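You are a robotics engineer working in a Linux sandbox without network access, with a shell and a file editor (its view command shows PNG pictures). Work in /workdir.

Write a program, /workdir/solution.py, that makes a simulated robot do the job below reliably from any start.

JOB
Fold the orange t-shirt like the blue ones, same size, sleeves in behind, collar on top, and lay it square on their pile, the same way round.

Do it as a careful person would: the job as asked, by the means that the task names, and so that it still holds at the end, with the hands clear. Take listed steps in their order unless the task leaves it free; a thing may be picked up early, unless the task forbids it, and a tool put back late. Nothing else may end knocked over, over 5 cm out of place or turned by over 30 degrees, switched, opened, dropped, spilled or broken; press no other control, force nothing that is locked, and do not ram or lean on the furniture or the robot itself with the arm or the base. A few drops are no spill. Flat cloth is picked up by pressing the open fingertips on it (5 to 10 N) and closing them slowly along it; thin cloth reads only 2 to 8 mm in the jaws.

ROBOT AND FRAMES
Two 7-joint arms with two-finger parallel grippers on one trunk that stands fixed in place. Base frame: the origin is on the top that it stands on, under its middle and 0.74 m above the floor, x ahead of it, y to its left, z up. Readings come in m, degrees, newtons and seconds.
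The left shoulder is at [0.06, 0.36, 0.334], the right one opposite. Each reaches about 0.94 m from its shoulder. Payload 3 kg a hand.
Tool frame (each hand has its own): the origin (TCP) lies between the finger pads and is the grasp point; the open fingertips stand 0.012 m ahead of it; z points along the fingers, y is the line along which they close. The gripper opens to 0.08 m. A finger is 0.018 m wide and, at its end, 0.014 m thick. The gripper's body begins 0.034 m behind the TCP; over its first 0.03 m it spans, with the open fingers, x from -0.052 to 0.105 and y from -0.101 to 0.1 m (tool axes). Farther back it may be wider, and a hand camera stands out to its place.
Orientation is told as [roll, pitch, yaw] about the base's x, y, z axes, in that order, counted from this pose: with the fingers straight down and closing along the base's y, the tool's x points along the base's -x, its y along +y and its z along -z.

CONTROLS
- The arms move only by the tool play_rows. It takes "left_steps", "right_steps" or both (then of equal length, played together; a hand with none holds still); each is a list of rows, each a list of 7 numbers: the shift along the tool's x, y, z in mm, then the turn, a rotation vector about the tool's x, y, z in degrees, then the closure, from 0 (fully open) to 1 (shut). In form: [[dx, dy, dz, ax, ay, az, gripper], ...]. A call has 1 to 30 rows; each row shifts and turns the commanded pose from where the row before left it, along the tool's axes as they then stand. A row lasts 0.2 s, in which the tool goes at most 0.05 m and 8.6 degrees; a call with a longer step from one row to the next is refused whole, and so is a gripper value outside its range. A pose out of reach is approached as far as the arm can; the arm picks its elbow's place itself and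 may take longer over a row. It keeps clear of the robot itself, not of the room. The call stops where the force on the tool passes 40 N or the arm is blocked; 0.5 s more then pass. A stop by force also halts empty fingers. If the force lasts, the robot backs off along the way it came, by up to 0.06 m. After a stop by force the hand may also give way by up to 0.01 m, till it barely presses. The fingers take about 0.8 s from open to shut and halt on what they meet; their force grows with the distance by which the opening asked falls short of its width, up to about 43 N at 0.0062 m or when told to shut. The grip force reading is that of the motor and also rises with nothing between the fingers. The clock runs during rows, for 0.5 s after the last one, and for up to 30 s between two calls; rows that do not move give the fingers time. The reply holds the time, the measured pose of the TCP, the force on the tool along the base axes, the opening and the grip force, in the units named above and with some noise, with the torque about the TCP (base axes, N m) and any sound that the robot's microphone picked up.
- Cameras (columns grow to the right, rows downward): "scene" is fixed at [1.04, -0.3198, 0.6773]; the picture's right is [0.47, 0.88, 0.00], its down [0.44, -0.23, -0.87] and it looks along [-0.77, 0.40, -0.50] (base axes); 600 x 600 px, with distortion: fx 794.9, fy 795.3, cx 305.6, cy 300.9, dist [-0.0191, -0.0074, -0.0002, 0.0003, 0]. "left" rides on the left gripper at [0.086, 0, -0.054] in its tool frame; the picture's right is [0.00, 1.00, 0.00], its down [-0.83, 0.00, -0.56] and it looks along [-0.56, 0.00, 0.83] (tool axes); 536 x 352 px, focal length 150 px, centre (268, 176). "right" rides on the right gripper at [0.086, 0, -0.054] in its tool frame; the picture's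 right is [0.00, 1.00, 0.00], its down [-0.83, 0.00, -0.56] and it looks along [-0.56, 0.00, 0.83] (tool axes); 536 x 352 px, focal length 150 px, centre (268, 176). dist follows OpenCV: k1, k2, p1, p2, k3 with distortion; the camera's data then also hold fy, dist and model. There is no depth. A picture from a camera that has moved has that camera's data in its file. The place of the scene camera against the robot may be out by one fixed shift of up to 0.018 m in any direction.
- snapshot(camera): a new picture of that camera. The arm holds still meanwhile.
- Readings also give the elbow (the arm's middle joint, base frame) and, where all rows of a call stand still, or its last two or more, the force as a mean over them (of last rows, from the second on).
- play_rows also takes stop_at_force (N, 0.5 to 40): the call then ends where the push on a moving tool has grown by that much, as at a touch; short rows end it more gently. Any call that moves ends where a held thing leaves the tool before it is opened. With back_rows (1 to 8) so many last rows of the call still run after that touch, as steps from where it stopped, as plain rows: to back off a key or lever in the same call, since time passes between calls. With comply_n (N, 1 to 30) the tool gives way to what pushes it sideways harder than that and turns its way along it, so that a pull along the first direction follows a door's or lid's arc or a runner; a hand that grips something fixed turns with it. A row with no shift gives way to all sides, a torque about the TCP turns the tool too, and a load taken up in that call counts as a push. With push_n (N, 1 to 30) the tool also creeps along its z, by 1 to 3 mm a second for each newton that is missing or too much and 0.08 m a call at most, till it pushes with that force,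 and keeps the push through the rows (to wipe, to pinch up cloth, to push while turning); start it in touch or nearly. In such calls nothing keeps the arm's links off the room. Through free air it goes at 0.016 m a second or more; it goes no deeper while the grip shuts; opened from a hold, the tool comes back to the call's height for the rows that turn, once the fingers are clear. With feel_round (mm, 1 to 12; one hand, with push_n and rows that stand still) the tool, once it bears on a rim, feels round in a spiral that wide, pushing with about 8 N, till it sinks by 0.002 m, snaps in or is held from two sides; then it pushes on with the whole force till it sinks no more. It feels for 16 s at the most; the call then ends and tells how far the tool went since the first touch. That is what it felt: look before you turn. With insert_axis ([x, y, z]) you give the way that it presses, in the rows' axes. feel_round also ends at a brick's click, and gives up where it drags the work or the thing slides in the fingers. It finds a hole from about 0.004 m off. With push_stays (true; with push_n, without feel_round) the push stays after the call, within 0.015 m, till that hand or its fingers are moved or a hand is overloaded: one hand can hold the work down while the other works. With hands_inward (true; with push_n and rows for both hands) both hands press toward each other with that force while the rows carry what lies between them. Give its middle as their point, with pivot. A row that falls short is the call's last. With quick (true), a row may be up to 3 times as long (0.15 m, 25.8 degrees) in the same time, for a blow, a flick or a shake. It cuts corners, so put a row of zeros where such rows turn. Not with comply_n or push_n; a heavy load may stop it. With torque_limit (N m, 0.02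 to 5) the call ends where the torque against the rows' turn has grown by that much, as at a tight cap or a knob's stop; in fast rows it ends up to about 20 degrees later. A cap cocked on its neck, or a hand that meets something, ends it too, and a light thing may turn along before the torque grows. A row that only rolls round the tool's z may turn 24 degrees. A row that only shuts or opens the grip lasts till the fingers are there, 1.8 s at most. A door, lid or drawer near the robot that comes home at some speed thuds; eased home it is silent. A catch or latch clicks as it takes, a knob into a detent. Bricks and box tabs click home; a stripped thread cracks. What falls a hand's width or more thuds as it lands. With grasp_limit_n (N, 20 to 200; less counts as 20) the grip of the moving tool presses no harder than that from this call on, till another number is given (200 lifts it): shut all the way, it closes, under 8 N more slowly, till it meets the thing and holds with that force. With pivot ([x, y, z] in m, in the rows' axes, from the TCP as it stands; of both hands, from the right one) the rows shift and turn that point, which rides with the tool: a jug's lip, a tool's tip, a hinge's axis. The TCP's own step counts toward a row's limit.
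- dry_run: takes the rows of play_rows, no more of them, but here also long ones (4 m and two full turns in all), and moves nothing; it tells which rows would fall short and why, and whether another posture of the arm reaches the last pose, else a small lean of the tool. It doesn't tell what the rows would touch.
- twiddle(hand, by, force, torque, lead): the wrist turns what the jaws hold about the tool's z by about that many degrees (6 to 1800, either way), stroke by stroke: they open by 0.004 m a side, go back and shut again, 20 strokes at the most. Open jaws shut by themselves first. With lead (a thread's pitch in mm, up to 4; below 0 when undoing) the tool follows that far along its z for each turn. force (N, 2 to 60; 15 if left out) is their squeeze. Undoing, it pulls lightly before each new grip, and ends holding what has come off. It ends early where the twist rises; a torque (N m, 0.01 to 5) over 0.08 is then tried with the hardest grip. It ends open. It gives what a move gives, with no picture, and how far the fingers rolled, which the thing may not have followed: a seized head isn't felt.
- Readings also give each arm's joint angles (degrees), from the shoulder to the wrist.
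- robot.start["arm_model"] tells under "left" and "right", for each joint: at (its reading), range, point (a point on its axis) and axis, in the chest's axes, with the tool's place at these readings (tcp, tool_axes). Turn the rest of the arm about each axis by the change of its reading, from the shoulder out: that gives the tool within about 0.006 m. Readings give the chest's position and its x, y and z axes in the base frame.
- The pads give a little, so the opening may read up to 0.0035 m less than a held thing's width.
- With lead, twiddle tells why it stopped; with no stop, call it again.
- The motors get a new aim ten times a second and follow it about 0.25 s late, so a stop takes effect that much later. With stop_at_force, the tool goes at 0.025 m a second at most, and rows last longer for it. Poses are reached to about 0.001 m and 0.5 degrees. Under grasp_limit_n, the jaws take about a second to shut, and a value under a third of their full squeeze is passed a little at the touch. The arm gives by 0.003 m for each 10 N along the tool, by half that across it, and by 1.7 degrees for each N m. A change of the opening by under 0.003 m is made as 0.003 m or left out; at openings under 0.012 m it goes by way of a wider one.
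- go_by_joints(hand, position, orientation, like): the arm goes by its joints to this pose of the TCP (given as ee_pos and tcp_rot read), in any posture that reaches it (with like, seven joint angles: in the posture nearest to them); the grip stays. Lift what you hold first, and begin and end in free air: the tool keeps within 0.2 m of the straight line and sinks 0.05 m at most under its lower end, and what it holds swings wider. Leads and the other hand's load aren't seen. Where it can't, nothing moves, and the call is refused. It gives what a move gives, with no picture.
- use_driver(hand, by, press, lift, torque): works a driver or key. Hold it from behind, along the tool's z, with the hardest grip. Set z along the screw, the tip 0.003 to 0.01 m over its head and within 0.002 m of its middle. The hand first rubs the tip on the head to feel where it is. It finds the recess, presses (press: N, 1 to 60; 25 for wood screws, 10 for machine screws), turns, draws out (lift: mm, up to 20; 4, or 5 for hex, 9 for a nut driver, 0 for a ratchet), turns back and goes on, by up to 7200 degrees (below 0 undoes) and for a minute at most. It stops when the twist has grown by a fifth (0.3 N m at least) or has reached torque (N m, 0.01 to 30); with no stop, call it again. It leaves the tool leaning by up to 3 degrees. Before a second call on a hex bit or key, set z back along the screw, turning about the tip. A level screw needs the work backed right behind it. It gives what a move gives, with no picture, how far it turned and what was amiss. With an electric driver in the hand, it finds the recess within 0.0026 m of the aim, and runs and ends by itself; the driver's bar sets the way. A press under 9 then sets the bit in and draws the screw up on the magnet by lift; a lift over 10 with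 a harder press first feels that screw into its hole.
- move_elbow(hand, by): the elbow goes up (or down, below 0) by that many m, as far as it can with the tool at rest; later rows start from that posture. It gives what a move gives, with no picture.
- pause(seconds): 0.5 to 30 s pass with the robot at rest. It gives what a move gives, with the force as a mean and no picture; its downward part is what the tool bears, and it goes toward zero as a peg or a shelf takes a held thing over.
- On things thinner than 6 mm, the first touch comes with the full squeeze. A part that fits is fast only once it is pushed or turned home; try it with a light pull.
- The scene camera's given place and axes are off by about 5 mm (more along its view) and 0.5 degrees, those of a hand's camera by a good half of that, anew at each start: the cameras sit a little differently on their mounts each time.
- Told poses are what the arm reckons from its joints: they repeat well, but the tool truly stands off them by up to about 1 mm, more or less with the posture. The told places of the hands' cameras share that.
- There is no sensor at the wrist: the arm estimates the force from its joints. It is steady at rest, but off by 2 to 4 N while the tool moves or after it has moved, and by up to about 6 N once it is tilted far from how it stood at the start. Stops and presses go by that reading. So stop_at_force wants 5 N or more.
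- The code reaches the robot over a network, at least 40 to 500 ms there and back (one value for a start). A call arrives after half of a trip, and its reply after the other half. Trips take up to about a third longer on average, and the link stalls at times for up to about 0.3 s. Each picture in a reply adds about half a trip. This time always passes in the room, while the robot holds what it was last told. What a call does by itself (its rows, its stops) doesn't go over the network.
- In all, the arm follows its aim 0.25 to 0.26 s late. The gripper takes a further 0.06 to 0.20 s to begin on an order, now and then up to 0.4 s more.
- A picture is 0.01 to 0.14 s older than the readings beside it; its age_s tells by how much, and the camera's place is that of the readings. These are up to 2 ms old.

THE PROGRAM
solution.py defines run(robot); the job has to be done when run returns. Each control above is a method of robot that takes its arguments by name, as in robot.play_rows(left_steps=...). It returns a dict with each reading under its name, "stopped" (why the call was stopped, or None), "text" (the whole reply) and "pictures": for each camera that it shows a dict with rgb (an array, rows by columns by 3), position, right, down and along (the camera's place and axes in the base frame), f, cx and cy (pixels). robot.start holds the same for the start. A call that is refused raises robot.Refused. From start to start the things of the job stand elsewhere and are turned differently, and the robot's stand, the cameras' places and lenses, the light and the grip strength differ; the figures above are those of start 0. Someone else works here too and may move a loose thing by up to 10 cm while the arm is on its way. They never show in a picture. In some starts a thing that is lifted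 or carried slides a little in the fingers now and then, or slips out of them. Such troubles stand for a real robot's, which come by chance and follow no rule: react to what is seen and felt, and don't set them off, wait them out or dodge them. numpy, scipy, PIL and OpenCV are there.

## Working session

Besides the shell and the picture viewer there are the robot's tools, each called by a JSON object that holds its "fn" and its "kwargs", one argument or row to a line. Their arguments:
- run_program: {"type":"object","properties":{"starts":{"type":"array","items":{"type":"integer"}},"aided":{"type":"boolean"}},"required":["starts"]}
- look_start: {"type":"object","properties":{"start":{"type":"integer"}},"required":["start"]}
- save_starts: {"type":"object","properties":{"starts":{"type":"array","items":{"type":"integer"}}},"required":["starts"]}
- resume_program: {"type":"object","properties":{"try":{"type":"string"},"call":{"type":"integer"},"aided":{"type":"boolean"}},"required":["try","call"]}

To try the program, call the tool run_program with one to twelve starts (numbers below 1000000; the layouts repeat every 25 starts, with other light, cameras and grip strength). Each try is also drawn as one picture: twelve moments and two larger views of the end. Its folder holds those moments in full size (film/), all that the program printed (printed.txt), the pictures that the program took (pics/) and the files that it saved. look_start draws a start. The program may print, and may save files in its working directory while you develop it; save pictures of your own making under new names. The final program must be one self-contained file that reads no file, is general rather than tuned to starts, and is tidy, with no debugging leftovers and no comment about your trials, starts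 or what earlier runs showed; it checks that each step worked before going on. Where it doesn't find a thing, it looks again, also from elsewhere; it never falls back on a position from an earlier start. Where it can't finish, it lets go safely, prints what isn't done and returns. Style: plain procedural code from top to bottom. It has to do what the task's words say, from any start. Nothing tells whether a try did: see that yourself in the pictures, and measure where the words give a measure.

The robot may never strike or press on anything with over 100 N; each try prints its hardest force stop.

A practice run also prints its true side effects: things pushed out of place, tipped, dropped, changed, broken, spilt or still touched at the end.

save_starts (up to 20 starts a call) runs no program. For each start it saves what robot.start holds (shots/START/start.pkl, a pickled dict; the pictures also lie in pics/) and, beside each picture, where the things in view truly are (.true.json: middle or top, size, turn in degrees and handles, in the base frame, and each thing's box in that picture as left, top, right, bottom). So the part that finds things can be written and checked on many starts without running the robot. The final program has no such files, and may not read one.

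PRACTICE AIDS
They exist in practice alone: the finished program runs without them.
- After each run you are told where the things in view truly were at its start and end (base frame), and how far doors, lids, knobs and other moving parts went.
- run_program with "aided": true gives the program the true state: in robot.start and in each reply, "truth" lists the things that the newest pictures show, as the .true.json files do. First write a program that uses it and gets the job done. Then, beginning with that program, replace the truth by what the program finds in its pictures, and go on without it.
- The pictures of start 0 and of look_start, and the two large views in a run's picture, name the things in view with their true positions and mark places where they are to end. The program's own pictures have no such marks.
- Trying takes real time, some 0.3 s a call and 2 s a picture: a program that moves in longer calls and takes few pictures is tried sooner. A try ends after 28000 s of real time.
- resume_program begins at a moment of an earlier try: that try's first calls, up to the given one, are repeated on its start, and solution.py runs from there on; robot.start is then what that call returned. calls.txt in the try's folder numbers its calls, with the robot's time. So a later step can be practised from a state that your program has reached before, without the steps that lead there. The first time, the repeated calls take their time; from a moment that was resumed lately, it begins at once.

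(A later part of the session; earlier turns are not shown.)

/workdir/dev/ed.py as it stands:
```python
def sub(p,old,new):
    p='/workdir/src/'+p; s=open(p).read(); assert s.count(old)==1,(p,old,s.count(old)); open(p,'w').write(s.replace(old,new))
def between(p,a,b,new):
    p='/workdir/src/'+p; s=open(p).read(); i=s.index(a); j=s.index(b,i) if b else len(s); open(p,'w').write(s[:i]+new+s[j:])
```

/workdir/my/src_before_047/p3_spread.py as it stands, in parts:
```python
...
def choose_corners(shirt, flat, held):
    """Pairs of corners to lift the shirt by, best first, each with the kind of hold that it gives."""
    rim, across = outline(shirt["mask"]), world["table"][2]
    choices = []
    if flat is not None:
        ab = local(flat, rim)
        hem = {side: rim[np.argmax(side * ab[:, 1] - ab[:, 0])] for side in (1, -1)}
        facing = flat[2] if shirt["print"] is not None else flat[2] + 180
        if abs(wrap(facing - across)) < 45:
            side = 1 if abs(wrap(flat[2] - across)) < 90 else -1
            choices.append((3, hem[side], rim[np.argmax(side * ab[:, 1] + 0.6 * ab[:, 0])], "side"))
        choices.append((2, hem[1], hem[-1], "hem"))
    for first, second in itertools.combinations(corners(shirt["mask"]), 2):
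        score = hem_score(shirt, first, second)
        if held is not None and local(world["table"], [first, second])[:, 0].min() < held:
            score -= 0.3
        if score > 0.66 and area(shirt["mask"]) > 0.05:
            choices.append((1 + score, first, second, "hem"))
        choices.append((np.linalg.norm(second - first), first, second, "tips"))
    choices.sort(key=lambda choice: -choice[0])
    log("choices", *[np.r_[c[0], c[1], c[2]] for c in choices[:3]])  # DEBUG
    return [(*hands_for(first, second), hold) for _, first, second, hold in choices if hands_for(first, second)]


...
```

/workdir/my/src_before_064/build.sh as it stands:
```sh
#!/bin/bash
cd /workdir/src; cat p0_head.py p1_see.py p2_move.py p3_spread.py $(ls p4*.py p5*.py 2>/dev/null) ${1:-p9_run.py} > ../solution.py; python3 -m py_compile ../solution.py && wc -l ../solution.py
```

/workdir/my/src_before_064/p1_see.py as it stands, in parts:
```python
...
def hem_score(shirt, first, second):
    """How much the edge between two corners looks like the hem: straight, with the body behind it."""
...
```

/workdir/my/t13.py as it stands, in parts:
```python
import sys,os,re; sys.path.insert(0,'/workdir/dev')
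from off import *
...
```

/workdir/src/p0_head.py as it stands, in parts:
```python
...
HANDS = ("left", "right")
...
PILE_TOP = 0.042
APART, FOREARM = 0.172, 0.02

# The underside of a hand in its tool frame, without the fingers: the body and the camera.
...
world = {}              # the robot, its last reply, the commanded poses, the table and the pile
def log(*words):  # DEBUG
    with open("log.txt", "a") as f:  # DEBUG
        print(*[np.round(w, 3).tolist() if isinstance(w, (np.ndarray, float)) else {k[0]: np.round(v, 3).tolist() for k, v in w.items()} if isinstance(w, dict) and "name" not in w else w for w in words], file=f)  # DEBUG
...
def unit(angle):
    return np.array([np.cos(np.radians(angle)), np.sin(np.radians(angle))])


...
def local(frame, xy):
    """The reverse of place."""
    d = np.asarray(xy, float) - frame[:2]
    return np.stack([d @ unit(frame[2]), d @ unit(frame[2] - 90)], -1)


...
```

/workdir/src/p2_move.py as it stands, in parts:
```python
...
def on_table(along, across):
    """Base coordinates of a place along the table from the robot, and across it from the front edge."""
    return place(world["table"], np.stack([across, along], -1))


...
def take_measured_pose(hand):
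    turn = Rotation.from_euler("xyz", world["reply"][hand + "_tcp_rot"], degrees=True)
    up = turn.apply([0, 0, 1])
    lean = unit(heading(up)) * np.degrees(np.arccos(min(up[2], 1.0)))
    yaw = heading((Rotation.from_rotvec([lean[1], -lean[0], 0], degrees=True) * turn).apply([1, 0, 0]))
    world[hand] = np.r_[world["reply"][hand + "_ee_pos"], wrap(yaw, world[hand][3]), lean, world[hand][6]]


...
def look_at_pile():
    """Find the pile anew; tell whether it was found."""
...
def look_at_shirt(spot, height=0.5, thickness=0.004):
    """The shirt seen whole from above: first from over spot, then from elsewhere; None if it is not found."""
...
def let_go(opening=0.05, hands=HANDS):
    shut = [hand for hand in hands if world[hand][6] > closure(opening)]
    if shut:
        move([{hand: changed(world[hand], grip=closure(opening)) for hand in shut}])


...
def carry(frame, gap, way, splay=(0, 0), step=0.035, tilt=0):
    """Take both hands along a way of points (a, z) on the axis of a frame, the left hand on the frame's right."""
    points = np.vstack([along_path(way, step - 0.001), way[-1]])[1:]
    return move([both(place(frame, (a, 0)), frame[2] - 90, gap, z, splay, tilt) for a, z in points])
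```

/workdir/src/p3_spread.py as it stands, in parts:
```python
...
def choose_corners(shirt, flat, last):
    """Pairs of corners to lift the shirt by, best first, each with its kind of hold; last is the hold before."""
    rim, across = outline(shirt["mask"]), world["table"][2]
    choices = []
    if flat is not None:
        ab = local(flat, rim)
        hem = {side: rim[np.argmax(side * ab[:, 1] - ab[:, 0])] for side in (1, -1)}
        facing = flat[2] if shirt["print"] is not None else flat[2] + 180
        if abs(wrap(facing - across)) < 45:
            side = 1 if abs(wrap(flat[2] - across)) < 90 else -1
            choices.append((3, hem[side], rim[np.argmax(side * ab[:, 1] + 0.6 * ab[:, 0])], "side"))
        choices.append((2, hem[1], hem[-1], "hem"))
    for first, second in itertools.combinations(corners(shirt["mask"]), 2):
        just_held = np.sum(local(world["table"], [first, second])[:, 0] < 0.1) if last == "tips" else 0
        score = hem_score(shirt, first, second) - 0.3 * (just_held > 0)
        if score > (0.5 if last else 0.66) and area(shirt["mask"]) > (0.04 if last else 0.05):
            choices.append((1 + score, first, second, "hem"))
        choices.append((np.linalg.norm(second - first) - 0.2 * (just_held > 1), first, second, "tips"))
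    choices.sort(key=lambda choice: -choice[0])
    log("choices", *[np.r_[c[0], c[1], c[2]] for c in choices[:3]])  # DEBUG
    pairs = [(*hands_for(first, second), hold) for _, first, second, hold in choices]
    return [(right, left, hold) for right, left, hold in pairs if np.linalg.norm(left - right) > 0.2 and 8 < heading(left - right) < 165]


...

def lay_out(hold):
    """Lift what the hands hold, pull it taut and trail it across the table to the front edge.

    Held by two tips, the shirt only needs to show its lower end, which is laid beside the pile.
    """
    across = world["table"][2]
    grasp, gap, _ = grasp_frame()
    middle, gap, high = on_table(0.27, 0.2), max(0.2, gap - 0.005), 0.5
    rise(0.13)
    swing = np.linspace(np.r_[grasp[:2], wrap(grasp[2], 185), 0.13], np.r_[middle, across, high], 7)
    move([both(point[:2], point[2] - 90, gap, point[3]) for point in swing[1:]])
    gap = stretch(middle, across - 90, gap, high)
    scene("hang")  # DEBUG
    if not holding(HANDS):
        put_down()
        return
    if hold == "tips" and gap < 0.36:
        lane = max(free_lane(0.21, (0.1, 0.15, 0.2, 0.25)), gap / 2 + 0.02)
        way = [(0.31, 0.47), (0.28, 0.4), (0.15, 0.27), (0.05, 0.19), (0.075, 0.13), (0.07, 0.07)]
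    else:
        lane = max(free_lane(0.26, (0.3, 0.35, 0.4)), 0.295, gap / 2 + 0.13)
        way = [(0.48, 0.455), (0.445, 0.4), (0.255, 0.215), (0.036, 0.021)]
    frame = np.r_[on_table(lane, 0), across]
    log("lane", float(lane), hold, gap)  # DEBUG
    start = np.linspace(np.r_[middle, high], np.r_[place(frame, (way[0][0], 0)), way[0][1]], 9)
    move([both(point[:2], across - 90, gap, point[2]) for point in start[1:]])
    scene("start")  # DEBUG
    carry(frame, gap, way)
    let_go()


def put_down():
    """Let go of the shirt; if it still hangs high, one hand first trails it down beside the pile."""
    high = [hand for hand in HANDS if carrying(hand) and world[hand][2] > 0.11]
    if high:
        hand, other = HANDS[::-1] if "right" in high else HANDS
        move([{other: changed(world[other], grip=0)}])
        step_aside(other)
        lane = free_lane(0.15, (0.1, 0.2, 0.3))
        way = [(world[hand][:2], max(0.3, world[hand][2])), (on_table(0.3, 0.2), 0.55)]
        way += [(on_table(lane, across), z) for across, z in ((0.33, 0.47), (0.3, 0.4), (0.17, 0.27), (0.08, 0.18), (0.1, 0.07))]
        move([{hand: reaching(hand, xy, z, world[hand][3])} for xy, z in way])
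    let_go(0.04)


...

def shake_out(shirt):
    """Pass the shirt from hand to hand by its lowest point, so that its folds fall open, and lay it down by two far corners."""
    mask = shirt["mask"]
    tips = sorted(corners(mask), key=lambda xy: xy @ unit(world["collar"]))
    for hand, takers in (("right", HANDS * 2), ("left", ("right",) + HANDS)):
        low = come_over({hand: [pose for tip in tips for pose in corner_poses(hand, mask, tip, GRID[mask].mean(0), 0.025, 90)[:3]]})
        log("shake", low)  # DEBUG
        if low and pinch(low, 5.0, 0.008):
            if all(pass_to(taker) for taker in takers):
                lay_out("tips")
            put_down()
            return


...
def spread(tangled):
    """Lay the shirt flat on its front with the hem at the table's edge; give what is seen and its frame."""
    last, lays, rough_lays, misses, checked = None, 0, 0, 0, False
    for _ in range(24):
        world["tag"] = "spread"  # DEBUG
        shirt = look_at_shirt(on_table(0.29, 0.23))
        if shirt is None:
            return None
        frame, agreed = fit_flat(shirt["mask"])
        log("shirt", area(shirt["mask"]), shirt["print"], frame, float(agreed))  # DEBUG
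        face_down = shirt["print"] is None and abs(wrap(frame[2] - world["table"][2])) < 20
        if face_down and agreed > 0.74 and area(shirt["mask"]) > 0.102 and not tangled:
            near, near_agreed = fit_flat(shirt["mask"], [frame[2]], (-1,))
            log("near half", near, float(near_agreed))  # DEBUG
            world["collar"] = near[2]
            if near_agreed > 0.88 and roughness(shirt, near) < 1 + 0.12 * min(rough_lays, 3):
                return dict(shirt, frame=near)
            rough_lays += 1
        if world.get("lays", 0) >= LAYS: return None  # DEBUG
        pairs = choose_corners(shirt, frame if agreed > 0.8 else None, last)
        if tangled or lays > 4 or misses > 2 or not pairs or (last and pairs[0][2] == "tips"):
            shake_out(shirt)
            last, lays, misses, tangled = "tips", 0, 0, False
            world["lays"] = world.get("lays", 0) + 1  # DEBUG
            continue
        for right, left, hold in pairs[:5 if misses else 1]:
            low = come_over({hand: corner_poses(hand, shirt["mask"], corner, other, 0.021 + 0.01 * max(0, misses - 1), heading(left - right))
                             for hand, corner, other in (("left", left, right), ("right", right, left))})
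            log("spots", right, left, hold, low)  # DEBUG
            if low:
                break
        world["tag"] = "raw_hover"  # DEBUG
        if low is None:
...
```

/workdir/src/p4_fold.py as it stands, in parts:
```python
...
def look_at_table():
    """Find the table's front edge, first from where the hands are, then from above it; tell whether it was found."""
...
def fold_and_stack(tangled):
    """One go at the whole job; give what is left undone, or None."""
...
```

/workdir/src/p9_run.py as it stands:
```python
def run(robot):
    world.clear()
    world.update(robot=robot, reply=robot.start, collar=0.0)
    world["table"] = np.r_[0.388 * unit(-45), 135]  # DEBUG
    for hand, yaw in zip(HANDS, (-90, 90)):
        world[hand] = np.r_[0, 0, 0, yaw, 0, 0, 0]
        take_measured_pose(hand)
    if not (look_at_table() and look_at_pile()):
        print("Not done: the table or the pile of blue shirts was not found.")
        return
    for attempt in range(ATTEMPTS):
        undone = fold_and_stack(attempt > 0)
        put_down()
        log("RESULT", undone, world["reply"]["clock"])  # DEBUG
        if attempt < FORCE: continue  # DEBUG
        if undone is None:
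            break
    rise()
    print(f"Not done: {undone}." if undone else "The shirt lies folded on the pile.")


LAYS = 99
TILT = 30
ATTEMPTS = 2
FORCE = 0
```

View /workdir/my/b.png

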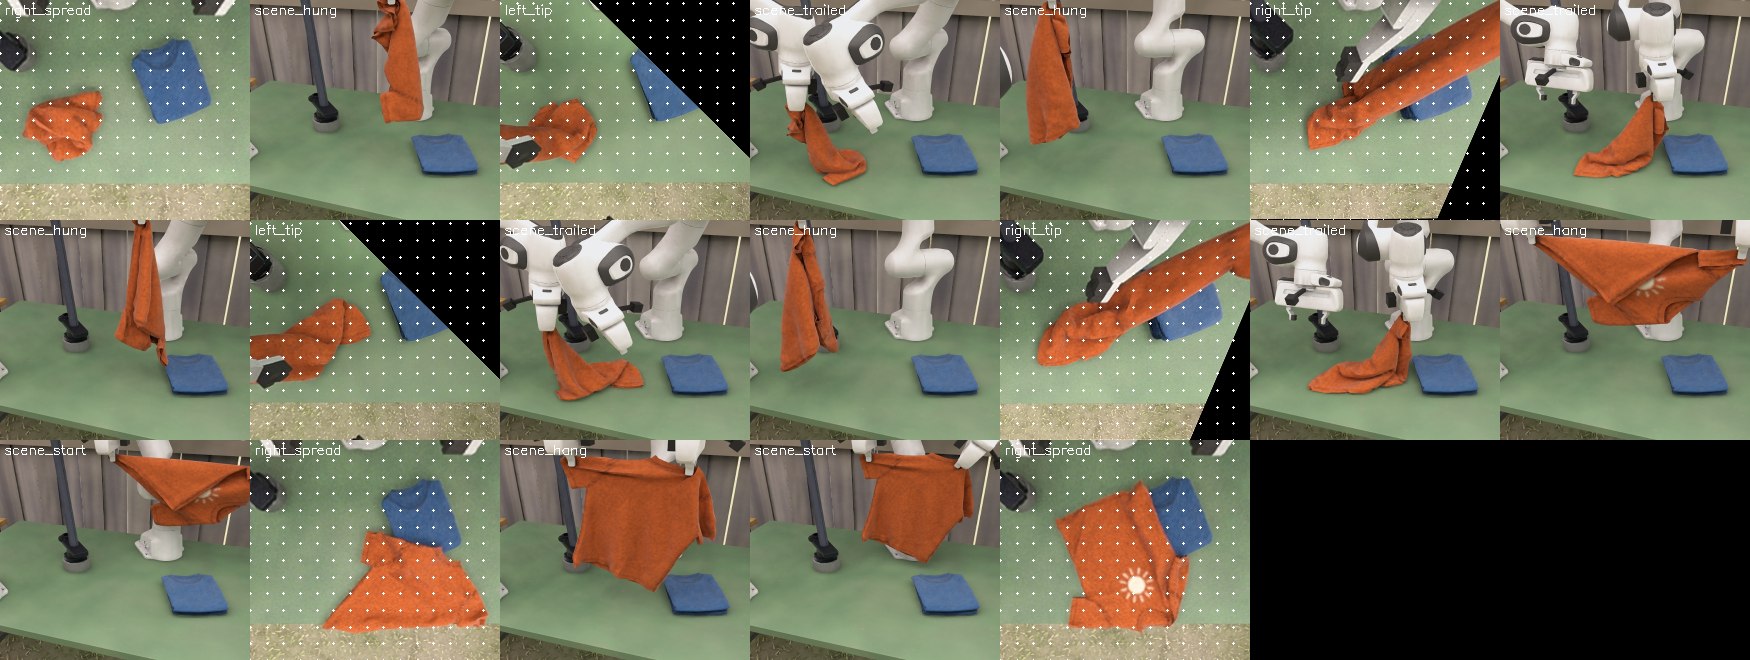

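View /workdir/my/a.png

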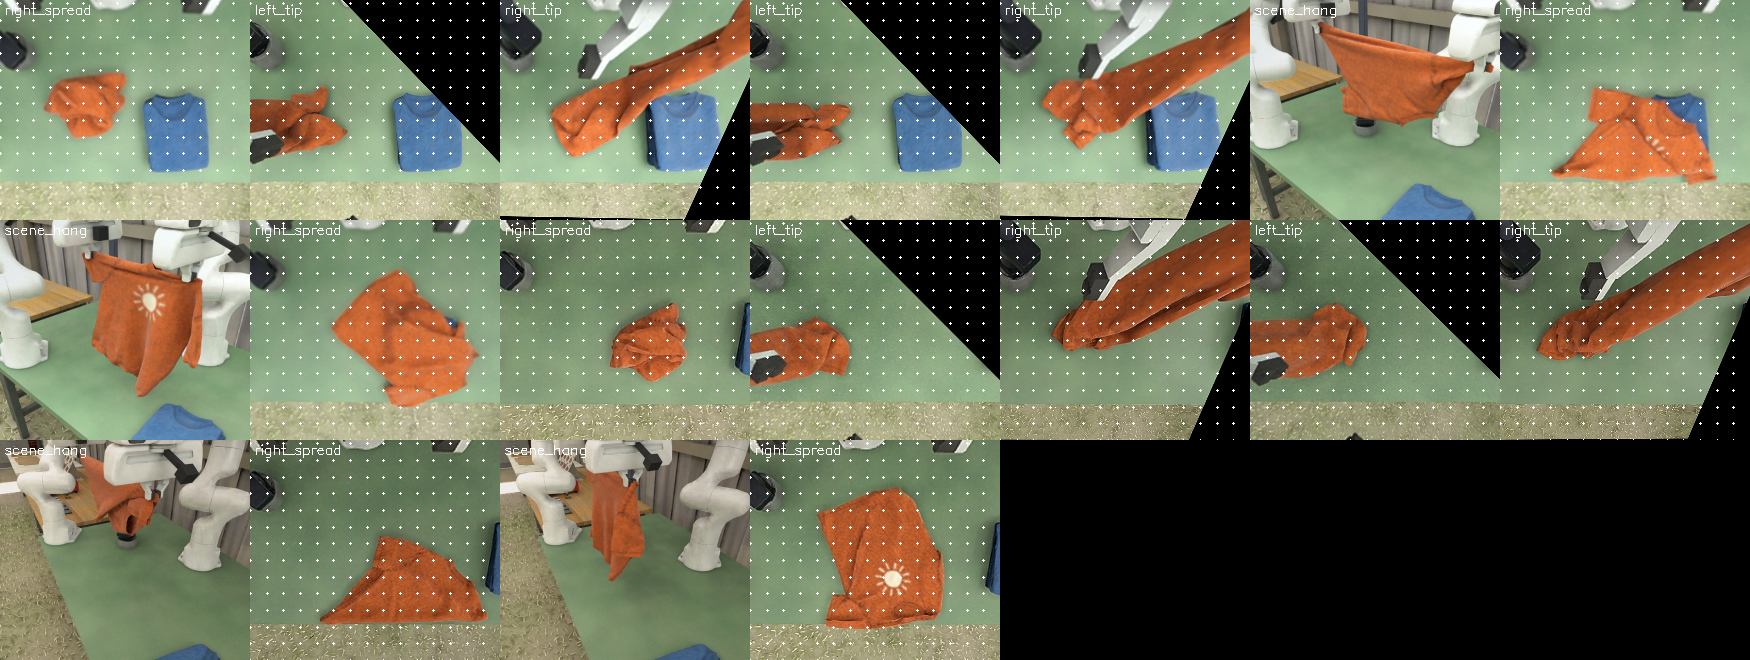

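```bash
cd /workdir; cat > /tmp/e2.py <<'E'
import sys; sys.path.insert(0,'/workdir/dev')
from ed import *
M,S,F,R,H='p2_move.py','p3_spread.py','p4_fold.py','p9_run.py','p0_head.py'
sub(S,'''    for first, second in itertools.combinations(''','''    if last == "diagonal":
        ab = local(world["table"], rim)
        choices.append((3, rim[np.argmin(ab.sum(1))], rim[np.argmax(ab @ [1, -0.6])], "side"))
    for first, second in itertools.combinations(''')
sub(S,'''        choices.append((np.linalg.norm(second - first) - 0.2 * (just_held > 1), first, second, "tips"))''','''        choices.append((np.linalg.norm(second - first), first, second, "tips"))''')
sub(S,'''        just_held = np.sum(local(world["table"], [first, second])[:, 0] < 0.1) if last == "tips" else 0
        score = hem_score(shirt, first, second) - 0.3 * (just_held > 0)
''','''        just_held = last == "tips" and local(world["table"], [first, second])[:, 0].min() < 0.1
        score = hem_score(shirt, first, second) - 0.3 * just_held
''')
sub(S,'''    Held by two tips, the shirt only needs to show its lower end, which is laid beside the pile.
''','''    Held by two tips, the shirt only needs to show its lower end, which is laid beside the pile.
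    Give the kind of hold that it turned out to be.
''')
sub(S,'''        put_down()
        return
    if hold == "tips" and gap < 0.36:
''','''        put_down()
        return "lost"
    hold = "diagonal" if hold == "tips" and gap > 0.4 else hold
    if hold == "tips":
''')
sub(S,'''    carry(frame, gap, way)
    let_go()
''','''    carry(frame, gap, way)
    put_down(0.05)
    return hold
''')
sub(S,'def put_down():','def put_down(opening=0.04):')
sub(S,'''for xy, z in way])
    let_go(0.04)
''','''for xy, z in way])
    let_go(opening)
''')
sub(S,'''                lay_out("tips")
            put_down()
            return
''','''                return lay_out("tips")
            put_down()
            break
    return "lost"
''')
sub(S,'''            shake_out(shirt)
            last, lays, misses, tangled = "tips", 0, 0, False
''','''            last, lays, misses, tangled = shake_out(shirt), 0, 0, False
''')
sub(S,'''            lay_out(hold)
            last, lays, misses, checked = hold, lays + 1, 0, False
''','''            last, lays, misses, checked = lay_out(hold), lays + 1, 0, False
''')
sub(S,'lays > 4 or','lays > 5 or')
sub(S,'''    for _ in range(24):
        world["tag"] = "spread"''','''    while world["reply"]["clock"] < TIME_LIMIT:
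        world["tag"] = "spread"''')
sub(S,'''        if world.get("lays", 0) >= LAYS: return None  # DEBUG
''','')
t=open('/workdir/src/'+S).read().replace('            world["lays"] = world.get("lays", 0) + 1  # DEBUG\n',''); open('/workdir/src/'+S,'w').write(t)
sub(H,'''APART, FOREARM = 0.172, 0.02
''','''APART, FOREARM = 0.172, 0.02    # the room that the arms need between them, and what a forearm needs more
TILT = 30                       # the hands' lean while they lay the packet on the pile
TIME_LIMIT, ATTEMPTS = 3000, 3
''')
between(R,'''

LAYS = 99''','','')
sub(R,'''        if attempt < FORCE: continue  # DEBUG
''','')
E
python3 /tmp/e2.py; cat > src/x14.py <<'E'
TIME_LIMIT = 880
def run(robot):
    world.clear()
    world.update(robot=robot, reply=robot.start, collar=0.0)
    world["table"] = np.r_[0.388 * unit(-45), 135]  # DEBUG
    for hand, yaw in zip(HANDS, (-90, 90)):
        world[hand] = np.r_[0, 0, 0, yaw, 0, 0, 0]
        take_measured_pose(hand)
    look_at_table() and look_at_pile()
    undone = fold_and_stack(False)
    put_down()
    log("RESULT", undone, world["reply"]["clock"])
    ok = spread(True) is not None
    log("RESULT respread", ok, world["reply"]["clock"])
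    world["tag"] = "spread"
    if not ok: look_at_shirt(on_table(0.29, 0.23))
E
src/build.sh x14.py; sed -n '/^def spread/,$p' src/p3_spread.py; tail -5 src/p9_run.py
```

```text
1269 ../solution.py
def spread(tangled):
    """Lay the shirt flat on its front with the hem at the table's edge; give what is seen and its frame."""
    last, lays, rough_lays, misses, checked = None, 0, 0, 0, False
    while world["reply"]["clock"] < TIME_LIMIT:
        world["tag"] = "spread"  # DEBUG
        shirt = look_at_shirt(on_table(0.29, 0.23))
        if shirt is None:
            return None
        frame, agreed = fit_flat(shirt["mask"])
        log("shirt", area(shirt["mask"]), shirt["print"], frame, float(agreed))  # DEBUG
        face_down = shirt["print"] is None and abs(wrap(frame[2] - world["table"][2])) < 20
        if face_down and agreed > 0.74 and area(shirt["mask"]) > 0.102 and not tangled:
            near, near_agreed = fit_flat(shirt["mask"], [frame[2]], (-1,))
            log("near half", near, float(near_agreed))  # DEBUG
            world["collar"] = near[2]
            if near_agreed > 0.88 and roughness(shirt, near) < 1 + 0.12 * min(rough_lays, 3):
                return dict(shirt, frame=near)
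            rough_lays += 1
        pairs = choose_corners(shirt, frame if agreed > 0.8 else None, last)
        if tangled or lays > 5 or misses > 2 or not pairs or (last and pairs[0][2] == "tips"):
            last, lays, misses, tangled = shake_out(shirt), 0, 0, False
            continue
        for right, left, hold in pairs[:5 if misses else 1]:
            low = come_over({hand: corner_poses(hand, shirt["mask"], corner, other, 0.021 + 0.01 * max(0, misses - 1), heading(left - right))
                             for hand, corner, other in (("left", left, right), ("right", right, left))})
            log("spots", right, left, hold, low)  # DEBUG
            if low:
                break
        world["tag"] = "raw_hover"  # DEBUG
        if low is None:
            push_into_the_open(shirt)
            misses += 1
        elif not (checked or still_there(shirt, low)):
            checked = True
        elif pinch(low):
            last, lays, misses, checked = lay_out(hold), lays + 1, 0, False
        else:
            misses += 1
    return None
        log("RESULT", undone, world["reply"]["clock"])  # DEBUG
        if undone is None:
            break
    rise()
    print(f"Not done: {undone}." if undone else "The shirt lies folded on the pile.")
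```

{"fn": "run_program", "kwargs": {
  "starts": [75,76,77,78,79,80,81,82,83,84,85,86]
}}

```text
start 75: the program ran to its end; ended at 927 s after 495 calls; force stops 0; side effects: none; picture: runs/065_start75/film.png
truly, at the start (base frame, m): orange t-shirt middle [0.247, -0.043, 0.026], its own corners (two of the hem, then the upper outer ends) [[0.24, -0.026, 0.001], [0.221, -0.09, 0.001], [0.211, -0.131, 0.005], [0.254, 0.055, 0.001]], the middle of its top edge [0.164, -0.123, 0.001], 24% lying open; folded blue t-shirt middle [0.373, 0.261, 0.031], turned 66.0 degrees; folded blue t-shirt middle [0.365, 0.271, 0.01], turned 63.0 degrees
truly, at the end (base frame, m): orange t-shirt middle [0.326, 0.085, 0.017], its own corners (two of the hem, then the upper outer ends) [[0.541, 0.037, 0.016], [0.4, -0.135, 0.021], [0.215, 0.033, 0.001], [0.297, 0.239, 0.069]], the middle of its top edge [0.19, 0.236, 0.002], 57% lying open; folded blue t-shirt middle [0.373, 0.261, 0.031], turned 66.0 degrees; folded blue t-shirt middle [0.365, 0.271, 0.01], turned 63.0 degrees

start 76: the program ran to its end; ended at 905 s after 515 calls; force stops 0; side effects: pressed on fence east with the arm or base; picture: runs/065_start76/film.png
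truly, at the start (base frame, m): orange t-shirt middle [0.253, 0.049, 0.026], its own corners (two of the hem, then the upper outer ends) [[0.247, 0.068, 0.001], [0.223, 0.006, 0.001], [0.207, -0.034, 0.005], [0.271, 0.147, 0.001]], the middle of its top edge [0.162, -0.021, 0.001], 24% lying open; folded blue t-shirt middle [0.495, 0.166, 0.031], turned 50.0 degrees; folded blue t-shirt middle [0.489, 0.179, 0.01], turned 47.0 degrees
truly, at the end (base frame, m): orange t-shirt middle [0.294, -0.022, 0.009], its own corners (two of the hem, then the upper outer ends) [[0.167, 0.083, 0.002], [0.333, 0.179, 0.002], [0.532, -0.021, 0.009], [0.161, -0.048, 0.01]], the middle of its top edge [0.35, -0.188, 0.002], 66% lying open; folded blue t-shirt middle [0.495, 0.166, 0.031], turned 50.0 degrees

start 77: the program ran to its end; ended at 854 s after 500 calls; force stops 0; side effects: none; picture: runs/065_start77/film.png
truly, at the start (base frame, m): orange t-shirt middle [0.292, 0.068, 0.026], its own corners (two of the hem, then the upper outer ends) [[0.285, 0.086, 0.001], [0.264, 0.023, 0.001], [0.251, -0.018, 0.005], [0.303, 0.166, 0.001]], the middle of its top edge [0.205, -0.008, 0.001], 24% lying open; folded blue t-shirt middle [0.539, 0.322, 0.031], turned 72.0 degrees; folded blue t-shirt middle [0.534, 0.335, 0.01], turned 70.0 degrees
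truly, at the end (base frame, m): orange t-shirt middle [0.321, 0.09, 0.004], its own corners (two of the hem, then the upper outer ends) [[0.554, 0.083, 0.027], [0.364, -0.134, 0.022], [0.095, 0.001, 0.008], [0.314, 0.279, 0.015]], the middle of its top edge [0.181, 0.226, 0.002], 88% lying open; folded blue t-shirt middle [0.539, 0.322, 0.031], turned 73.0 degrees; folded blue t-shirt middle [0.534, 0.335, 0.01], turned 70.0 degrees

start 78: the program ran to its end; ended at 896 s after 611 calls; force stops 3, the hardest at 40 N; side effects: none; picture: runs/065_start78/film.png
truly, at the start (base frame, m): orange t-shirt middle [0.282, 0.07, 0.026], its own corners (two of the hem, then the upper outer ends) [[0.27, 0.084, 0.001], [0.274, 0.017, 0.001], [0.277, -0.025, 0.005], [0.257, 0.165, 0.001]], the middle of its top edge [0.23, -0.033, 0.001], 24% lying open; folded blue t-shirt middle [0.506, 0.346, 0.031], turned 69.0 degrees; folded blue t-shirt middle [0.499, 0.358, 0.01], turned 66.0 degrees
truly, at the end (base frame, m): orange t-shirt middle [0.452, 0.028, 0.027], its own corners (two of the hem, then the upper outer ends) [[0.425, 0.07, 0.029], [0.367, 0.107, 0.018], [0.451, 0.075, 0.037], [0.477, 0.076, 0.021]], the middle of its top edge [0.395, 0.091, 0.035], 19% lying open; folded blue t-shirt middle [0.506, 0.346, 0.031], turned 69.0 degrees; folded blue t-shirt middle [0.499, 0.358, 0.01], turned 66.0 degrees

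start 79: the program ran to its end; ended at 916 s after 571 calls; force stops 0; side effects: none; picture: runs/065_start79/film.png
truly, at the start (base frame, m): orange t-shirt middle [0.372, 0.044, 0.026], its own corners (two of the hem, then the upper outer ends) [[0.368, 0.062, 0.001], [0.339, 0.002, 0.001], [0.322, -0.036, 0.005], [0.396, 0.14, 0.001]], the middle of its top edge [0.277, -0.021, 0.001], 24% lying open; folded blue t-shirt middle [0.542, 0.295, 0.031], turned 17.0 degrees; folded blue t-shirt middle [0.544, 0.303, 0.01], turned 14.0 degrees
truly, at the end (base frame, m): orange t-shirt middle [0.363, 0.077, 0.006], its own corners (two of the hem, then the upper outer ends) [[0.511, 0.091, 0.016], [0.321, -0.14, 0.013], [0.16, 0.031, 0.001], [0.426, 0.275, 0.001]], the middle of its top edge [0.25, 0.234, 0.002], 76% lying open; folded blue t-shirt middle [0.542, 0.295, 0.031], turned 17.0 degrees; folded blue t-shirt middle [0.544, 0.303, 0.01], turned 14.0 degrees

start 80: the program ran to its end; ended at 904 s after 584 calls; force stops 0; side effects: none; picture: runs/065_start80/film.png
truly, at the start (base frame, m): orange t-shirt middle [0.332, 0.093, 0.026], its own corners (two of the hem, then the upper outer ends) [[0.33, 0.111, 0.001], [0.296, 0.054, 0.001], [0.274, 0.017, 0.005], [0.365, 0.186, 0.001]], the middle of its top edge [0.232, 0.037, 0.001], 24% lying open; folded blue t-shirt middle [0.565, 0.317, 0.031], turned 17.0 degrees; folded blue t-shirt middle [0.567, 0.324, 0.01], turned 14.0 degrees
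truly, at the end (base frame, m): orange t-shirt middle [0.498, 0.03, 0.007], its own corners (two of the hem, then the upper outer ends) [[0.346, -0.165, 0.005], [0.378, 0.113, 0.002], [0.677, 0.159, 0.007], [0.384, -0.12, 0.029]], the middle of its top edge [0.588, 0.018, -0.044], 42% lying open; folded blue t-shirt middle [0.565, 0.317, 0.031], turned 17.0 degrees; folded blue t-shirt middle [0.567, 0.324, 0.01], turned 14.0 degrees

start 81: the program ran to its end; ended at 912 s after 615 calls; force stops 0; side effects: none; picture: runs/065_start81/film.png
truly, at the start (base frame, m): orange t-shirt middle [0.302, 0.087, 0.026], its own corners (two of the hem, then the upper outer ends) [[0.291, 0.103, 0.001], [0.284, 0.037, 0.001], [0.28, -0.005, 0.005], [0.293, 0.186, 0.001]], the middle of its top edge [0.233, -0.005, 0.001], 24% lying open; folded blue t-shirt middle [0.498, 0.292, 0.031], turned 39.0 degrees; folded blue t-shirt middle [0.501, 0.309, 0.01], turned 36.0 degrees
truly, at the end (base frame, m): orange t-shirt middle [0.352, 0.072, 0.006], its own corners (two of the hem, then the upper outer ends) [[0.344, -0.164, 0.002], [0.537, 0.061, 0.002], [0.356, 0.257, 0.014], [0.139, -0.001, 0.001]], the middle of its top edge [0.232, 0.219, 0.002], 80% lying open; folded blue t-shirt middle [0.498, 0.292, 0.031], turned 39.0 degrees; folded blue t-shirt middle [0.501, 0.309, 0.01], turned 36.0 degrees

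start 82: the program ran to its end; ended at 899 s after 576 calls; force stops 0; side effects: none; picture: runs/065_start82/film.png
truly, at the start (base frame, m): orange t-shirt middle [0.428, 0.144, 0.026], its own corners (two of the hem, then the upper outer ends) [[0.416, 0.159, 0.001], [0.417, 0.092, 0.001], [0.417, 0.05, 0.005], [0.408, 0.241, 0.001]], the middle of its top edge [0.371, 0.045, 0.001], 24% lying open; folded blue t-shirt middle [0.665, 0.395, 0.031], turned 38.0 degrees; folded blue t-shirt middle [0.669, 0.412, 0.01], turned 35.0 degrees
truly, at the end (base frame, m): orange t-shirt middle [0.399, 0.094, 0.007], its own corners (two of the hem, then the upper outer ends) [[0.403, -0.102, 0.011], [0.206, -0.01, 0.002], [0.223, 0.25, 0.001], [0.638, 0.121, 0.024]], the middle of its top edge [0.458, 0.268, 0.002], 82% lying open; folded blue t-shirt middle [0.665, 0.395, 0.031], turned 38.0 degrees; folded blue t-shirt middle [0.669, 0.412, 0.01], turned 35.0 degrees

start 83: the program ran to its end; ended at 923 s after 498 calls; force stops 0; side effects: none; picture: runs/065_start83/film.png
truly, at the start (base frame, m): orange t-shirt middle [0.27, -0.017, 0.026], its own corners (two of the hem, then the upper outer ends) [[0.262, 0.0, 0.001], [0.247, -0.066, 0.001], [0.239, -0.107, 0.005], [0.272, 0.082, 0.001]], the middle of its top edge [0.192, -0.102, 0.001], 24% lying open; folded blue t-shirt middle [0.356, 0.254, 0.031], turned 35.0 degrees; folded blue t-shirt middle [0.36, 0.27, 0.01], turned 32.0 degrees
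truly, at the end (base frame, m): orange t-shirt middle [0.344, 0.074, 0.011], its own corners (two of the hem, then the upper outer ends) [[0.096, 0.004, 0.002], [0.343, -0.175, 0.014], [0.585, 0.101, 0.015], [0.2, 0.256, 0.007]], the middle of its top edge [0.422, 0.215, 0.043], 83% lying open; folded blue t-shirt middle [0.356, 0.254, 0.031], turned 35.0 degrees; folded blue t-shirt middle [0.36, 0.27, 0.01], turned 32.0 degrees

start 84: the program ran to its end; ended at 908 s after 513 calls; force stops 0; side effects: none; picture: runs/065_start84/film.png
truly, at the start (base frame, m): orange t-shirt middle [0.291, 0.047, 0.026], its own corners (two of the hem, then the upper outer ends) [[0.289, 0.066, 0.001], [0.252, 0.01, 0.001], [0.229, -0.025, 0.005], [0.329, 0.138, 0.001]], the middle of its top edge [0.187, -0.003, 0.001], 24% lying open; folded blue t-shirt middle [0.535, 0.321, 0.031], turned 71.0 degrees; folded blue t-shirt middle [0.53, 0.334, 0.01], turned 69.0 degrees
truly, at the end (base frame, m): orange t-shirt middle [0.339, 0.102, 0.01], its own corners (two of the hem, then the upper outer ends) [[0.395, -0.123, 0.002], [0.547, 0.002, 0.006], [0.302, 0.234, 0.048], [0.156, 0.082, 0.002]], the middle of its top edge [0.309, 0.233, 0.002], 70% lying open; folded blue t-shirt middle [0.535, 0.321, 0.031], turned 71.0 degrees; folded blue t-shirt middle [0.53, 0.334, 0.01], turned 69.0 degrees

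start 85: the program ran to its end; ended at 834 s after 562 calls; force stops 0; side effects: none; picture: runs/065_start85/film.png
truly, at the start (base frame, m): orange t-shirt middle [0.379, 0.113, 0.026], its own corners (two of the hem, then the upper outer ends) [[0.368, 0.128, 0.001], [0.366, 0.061, 0.001], [0.365, 0.019, 0.005], [0.362, 0.21, 0.001]], the middle of its top edge [0.319, 0.015, 0.001], 24% lying open; folded blue t-shirt middle [0.531, 0.388, 0.031], turned 56.0 degrees; folded blue t-shirt middle [0.521, 0.397, 0.01], turned 53.0 degrees
truly, at the end (base frame, m): orange t-shirt middle [0.325, 0.084, 0.004], its own corners (two of the hem, then the upper outer ends) [[0.582, 0.036, 0.021], [0.369, -0.17, 0.02], [0.14, 0.072, 0.001], [0.361, 0.275, 0.001]], the middle of its top edge [0.179, 0.22, 0.002], 92% lying open; folded blue t-shirt middle [0.531, 0.388, 0.031], turned 56.0 degrees; folded blue t-shirt middle [0.521, 0.397, 0.01], turned 53.0 degrees

start 86: the program ran to its end; ended at 893 s after 559 calls; force stops 0; side effects: none; picture: runs/065_start86/film.png
truly, at the start (base frame, m): orange t-shirt middle [0.268, -0.036, 0.026], its own corners (two of the hem, then the upper outer ends) [[0.26, -0.019, 0.001], [0.244, -0.084, 0.001], [0.235, -0.125, 0.005], [0.271, 0.063, 0.001]], the middle of its top edge [0.188, -0.119, 0.001], 24% lying open; folded blue t-shirt middle [0.481, 0.207, 0.031], turned 46.0 degrees; folded blue t-shirt middle [0.479, 0.22, 0.01], turned 43.0 degrees
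truly, at the end (base frame, m): orange t-shirt middle [0.385, 0.092, 0.014], its own corners (two of the hem, then the upper outer ends) [[0.136, 0.001, 0.002], [0.409, -0.151, 0.006], [0.598, 0.113, 0.026], [0.281, 0.309, 0.006]], the middle of its top edge [0.437, 0.23, 0.043], 79% lying open
```

```bash
cd /workdir; python3 dev/sum.py 065; H=0.16 FLOW=1 SEL=0:1 python3 dev/close.py 065 _end 360 4
```

```text
75: t27 h27 r[12 308 413] near[91 90] w[152 165 156] c[-243 -204 -60 8] f[-216 -206] END proud[4 12 9 19] turn -2 size[223 193] out 16 print[-37 -1] => it does not lie neatly on the pile 399.5
    SHAKE SHAKE SHAKE d47 s20 => respread False 910.3
76: t25 h22 x x x h34 h22 x x x h34 h20 SHAKE d41 s20 x => the orange shirt could not be spread out 900.
    => respread False 900.3
77: t28 h22 r[16 295 404] near[73 87] near[65 88] w[142 165 169] c[-229 -226 -47 1] f[-215 -215] END proud[19 -5 6 6] turn 1 size[238 173] out 6 print[-25 4] => None 424.4
    SHAKE t36 h20 s32 h27 r[10 301 395] => respread True 853.3
78: t28 h28 r[14 310 398] near[78 85] w[147 166 170] c[-216 -219 -73 -1] f[-219 -215] END proud[12 -4 2 2] turn 0 size[224 177] out 12 print[-32 -5] => None 342.7
    SHAKE? SHAKE MISS MISS SHAKE? SHAKE MISS MISS SHAKE? SHAKE MISS MISS SHAKE? SHAKE MISS MISS SHAKE? SHAKE MISS MISS SHAKE? SHAKE MISS MISS SHAKE? SHAKE MISS MISS SHAKE? SHAKE MISS MISS SHAKE? SHAKE MISS MISS SHAKE? SHAKE MISS MISS SHAKE? SHAKE MISS MISS SHAKE? SHAKE MISS MISS SHAKE? SHAKE MISS MISS SHAKE? SHAKE MISS MISS SHAKE? SHAKE MISS MISS SHAKE? SHAKE MISS MISS SHAKE => respread False 891.6
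79: t30 h28 r[13 307 429] near[77 89] w[146 167 172] c[-239 -238 -35 0] f[-206 -211] END proud[12 23 0 4] turn 1 size[228 181] out 29 print[-30 -6] => it does not lie neatly on the pile 331.6
    SHAKE SHAKE d46 s30 h33 h28 r[17 291 362] h29 h29 => respread False 907.3
80: t29 h28 r[10 314 420] near[84 95] w[149 160 166] c[-231 -228 -45 1] f[-217 -222] END proud[4 -7 10 12] turn 3 size[224 170] out 10 print[-30 -9] => None 321.6
    SHAKE SHAKE d49 s32 h28 SHAKE d46 => respread False 895.9
81: t28 h26 r[16 299 408] near[81 97] w[153 166 169] c[-219 -216 -70 1] f[-219 -219] END proud[15 -1 1 -3] turn 0 size[231 172] out 6 print[-26 -12] => None 336.5
    SHAKE SHAKE d48 s34 h24 h27 x x h28 x x h29 => respread False 904.9
82: SHAKE d46 s34 h30 r[14 318 426] near[83 79] w[150 168 175] c[-246 -238 -25 4] f[-201 -208] END proud[0 6 7 3] turn 0 size[218 183] out 7 print[-38 22] => None 648.7
    SHAKE? SHAKE d47 s36 => respread False 891.4
83: t27 h26 r[16 300 406] near[70 86] w[155 174 181] c[-242 -243 -25 0] f[-208 -208] END proud[11 2 6 7] turn -1 size[226 186] out 12 print[-32 6] => None 420.1
    SHAKE SHAKE t38 h29 h20 s34 => respread False 913.5
84: t30 h27 r[15 303 428] near[77 87] w[144 165 169] c[-240 -228 -41 6] f[-207 -216] END proud[19 -3 4 3] turn 1 size[240 176] out 5 print[-26 -7] => None 379.4
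    SHAKE SHAKE SHAKE d47 s37 h27 x => respread False 903.5
85: t29 h27 r[19 309 433] near[68 82] w[152 166 171] c[-249 -247 -25 1] f[-211 -209] END proud[1 -3 1 0] turn 0 size[222 178] out 6 print[-32 1] => None 321.2
    SHAKE SHAKE d44 s32 h29 s34 h30 r[12 320 425] => respread True 834.1
86: t28 h27 r[13 298 408] near[88 100] w[149 172 171] c[-232 -230 -47 1] f[-214 -213] END proud[5 19 4 11] turn -2 size[225 197] out 11 print[-31 -14] => None 376.8
    SHAKE SHAKE d49 s36 h28 h24 s32 => respread False 885.1
```

View /workdir/my/a.png

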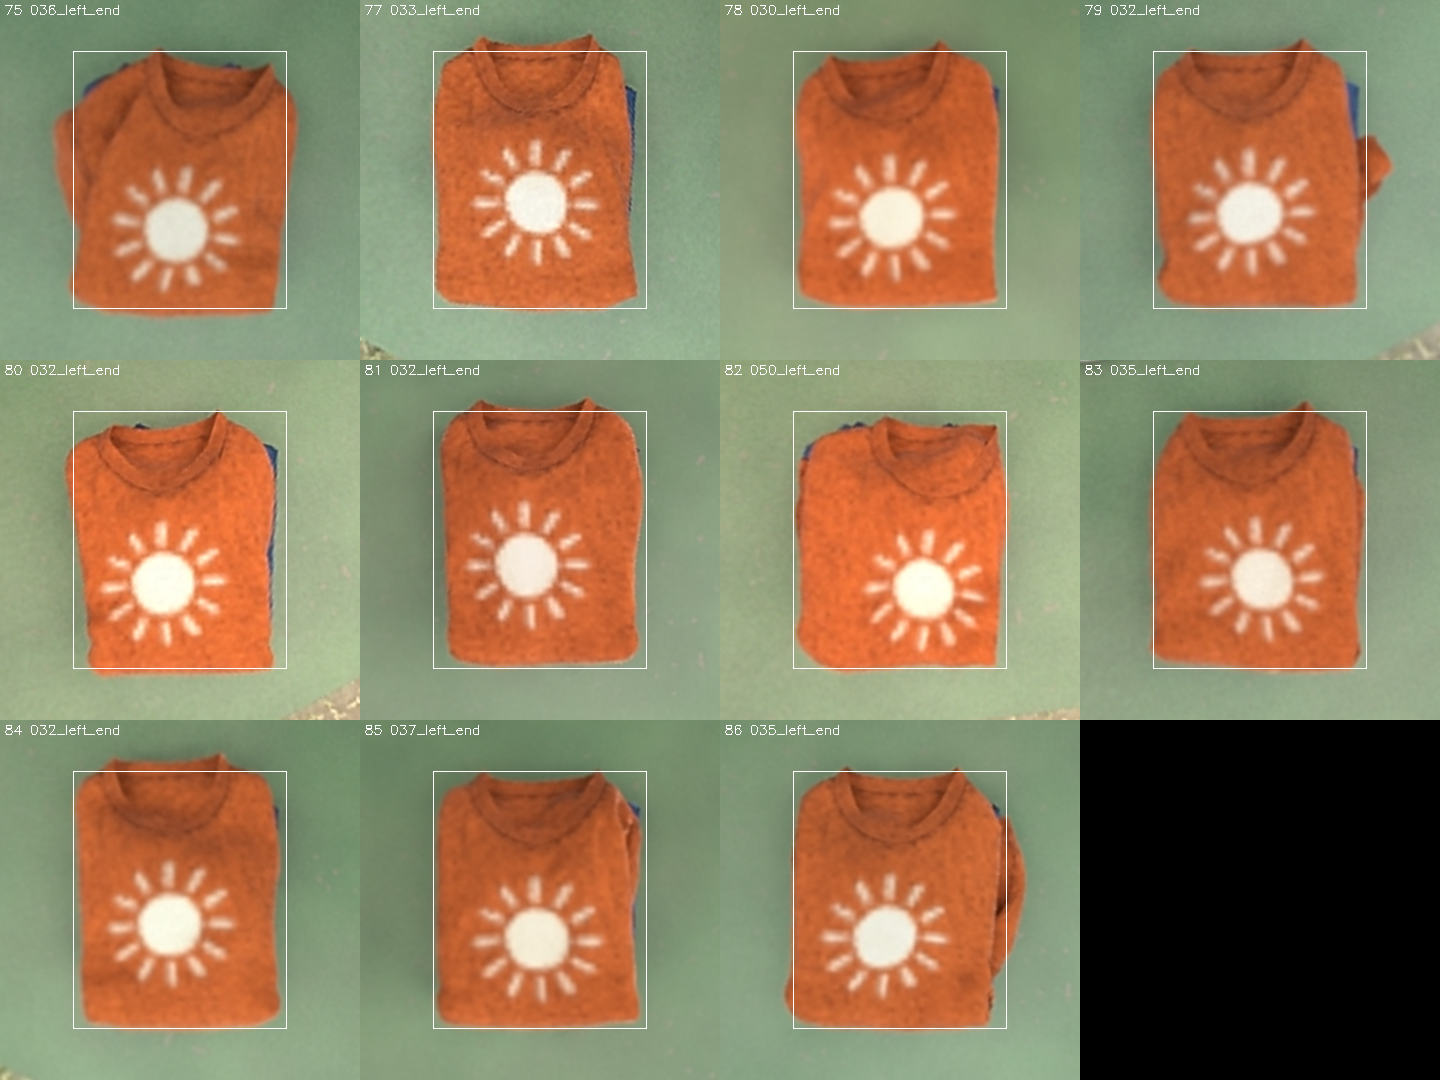

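```bash
cd /workdir; H=0.24 SEL=:7 python3 dev/close.py 065 'near|strip|_out|packet|turned|_end' 250 7 75 79 86 82; for s in 75 79 86 82; do echo == $s; awk '/^RESULT/{print; exit} /^(side|more|sleeve|box)/' runs/065_start$s/log.txt | cut -c1-110 | sed 's/np.float64//g'; done; grep -m3 -E '^(choices|spots|shirt)' runs/065_start82/log.txt
```

```text
== 75
sleeve -1 0.208 [0.282, -0.188]
side -1 {'l': 0.087, 'r': 0.073} {'l': [0.135, -0.005, 0.014, -45.454, 0.0, 0.0, 0.5], 'r': [0.356, -0.144, 0.
more left 0.019 [0.282, -0.026] 0.0
more right 0.009 [0.028, -0.058] 0.0
more left -0.003 [0.282, -0.007] 0.0
more right 0.002 [0.028, -0.049] 0.0
sleeve 1 0.172 [0.292, 0.152]
sleeve 1 0.172 [0.292, 0.152]
side 1 {'l': 0.084, 'r': 0.056} {'l': [0.258, 0.163, 0.016, -87.448, 0.89, -19.98, 0.5], 'r': [0.466, -0.014, 
more left 0.107 [0.3, 0.071] -0.032
more right -0.02 [0.027, 0.005] 0.013
more left 0.024 [0.3, -0.036] -0.092
more right -0.009 [0.027, 0.005] 0.003
more left 0.0 [0.3, -0.06] -0.114
more right -0.009 [0.027, 0.005] -0.0
box [0.227, -0.065, 155.956] 0.395 0.154 out 0.026 in -0.02 [0.426, 0.175]
box [0.263, -0.074, 153.213] 0.202 0.167 out 0.015 in -0.024 [0.216, 0.186]
box [0.337, -0.017, -46.317] 0.197 0.178 out 0.015 in -0.023 [0.209, 0.199]
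RESULT it does not lie neatly on the pile 399.5
== 79
sleeve -1 0.214 [0.311, -0.194]
side -1 {'l': 0.086, 'r': 0.072} {'l': [0.124, -0.007, 0.014, -41.895, 0.0, 0.0, 0.5], 'r': [0.369, -0.141, 0.
more left 0.003 [0.311, -0.018] 0.0
more right 0.018 [0.039, -0.055] 0.0
more left 0.004 [0.311, -0.018] 0.0
more right 0.003 [0.039, -0.037] 0.0
sleeve 1 0.255 [0.3, 0.235]
sleeve 1 0.255 [0.3, 0.235]
side 1 {'l': 0.084, 'r': 0.068} {'l': [0.363, 0.236, 0.014, -45.802, 0.0, 0.0, 0.5], 'r': [0.486, -0.012, 0.01
more left -0.002 [0.286, -0.026] 0.005
more right -0.012 [0.023, 0.027] 0.013
box [0.255, 0.026, 134.164] 0.428 0.165 out 0.009 in -0.017 [0.443, 0.177]
box [0.273, 0.058, 135.665] 0.424 0.168 out 0.009 in -0.017 [0.44, 0.181]
box [0.318, 0.033, 138.716] 0.205 0.172 out 0.008 in -0.014 [0.216, 0.179]
box [0.337, -0.008, -46.321] 0.208 0.172 out 0.008 in -0.014 [0.219, 0.179]
RESULT it does not lie neatly on the pile 331.6
== 86
sleeve -1 0.238 [0.295, -0.218]
side -1 {'l': 0.089, 'r': 0.075} {'l': [0.102, -0.012, 0.014, -45.595, 0.0, 0.0, 0.5], 'r': [0.353, -0.137, 0.
more left 0.005 [0.295, -0.001] 0.0
more right 0.02 [0.029, -0.064] 0.0
more left 0.005 [0.295, -0.001] 0.0
more right 0.002 [0.029, -0.044] 0.0
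sleeve 1 0.226 [0.304, 0.206]
sleeve 1 0.226 [0.304, 0.206]
side 1 {'l': 0.079, 'r': 0.063} {'l': [0.335, 0.174, 0.014, -117.356, 0.0, 0.0, 0.5], 'r': [0.468, -0.03, 0.01
more left 0.009 [0.266, 0.007] -0.011
more right 0.005 [0.026, 0.016] 0.005
more left -0.002 [0.266, -0.002] -0.009
more right 0.005 [0.026, 0.016] 0.005
box [0.245, 0.001, 132.56] 0.403 0.169 out 0.013 in -0.017 [0.427, 0.178]
box [0.272, 0.056, 135.572] 0.402 0.169 out 0.01 in -0.017 [0.421, 0.177]
box [0.31, 0.012, 139.136] 0.201 0.172 out 0.007 in -0.014 [0.212, 0.181]
box [0.332, -0.015, -36.803] 0.203 0.172 out 0.008 in -0.013 [0.215, 0.178]
box [0.333, -0.009, -43.643] 0.204 0.172 out 0.006 in -0.014 [0.214, 0.18]
RESULT None 376.8
== 82
sleeve -1 0.248 [0.288, -0.228]
side -1 {'l': 0.086, 'r': 0.072} {'l': [0.145, -0.005, 0.014, -46.734, 0.0, 0.0, 0.5], 'r': [0.384, -0.132, 0.
more left 0.006 [0.288, 0.017] 0.0
more right 0.004 [0.031, -0.042] 0.0
sleeve 1 0.204 [0.327, 0.184]
sleeve 1 0.204 [0.327, 0.184]
side 1 {'l': 0.092, 'r': 0.059} {'l': [0.275, 0.217, 0.016, -39.445, 15.445, -12.707, 0.5], 'r': [0.481, -0.00
more left -0.004 [0.327, 0.039] 0.015
more right 0.001 [0.026, 0.015] 0.011
box [0.257, 0.024, 132.101] 0.428 0.167 out 0.007 in -0.02 [0.44, 0.178]
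box [0.276, 0.056, 135.619] 0.423 0.172 out 0.007 in -0.02 [0.437, 0.183]
box [0.307, 0.019, 140.907] 0.203 0.173 out 0.01 in -0.015 [0.216, 0.186]
box [0.344, -0.012, -49.082] 0.205 0.174 out 0.011 in -0.013 [0.22, 0.183]
RESULT None 648.7
shirt 0.036 None [0.506, 0.301, 247.42] 0.0
choices [0.269, 0.396, 0.01, 0.416, 0.278] [0.258, 0.396, 0.01, 0.394, 0.268] [0.254, 0.396, 0.01, 0.48, 0.25]
spots [0.396, 0.01] [0.416, 0.278] tips {'l': [0.414, 0.257, 0.014, -94.268, 0.0, 0.0, 0.312], 'r': [0.405, 0.03, 0.014, 85.732, 0.0, 0.0, 0.312]}
```

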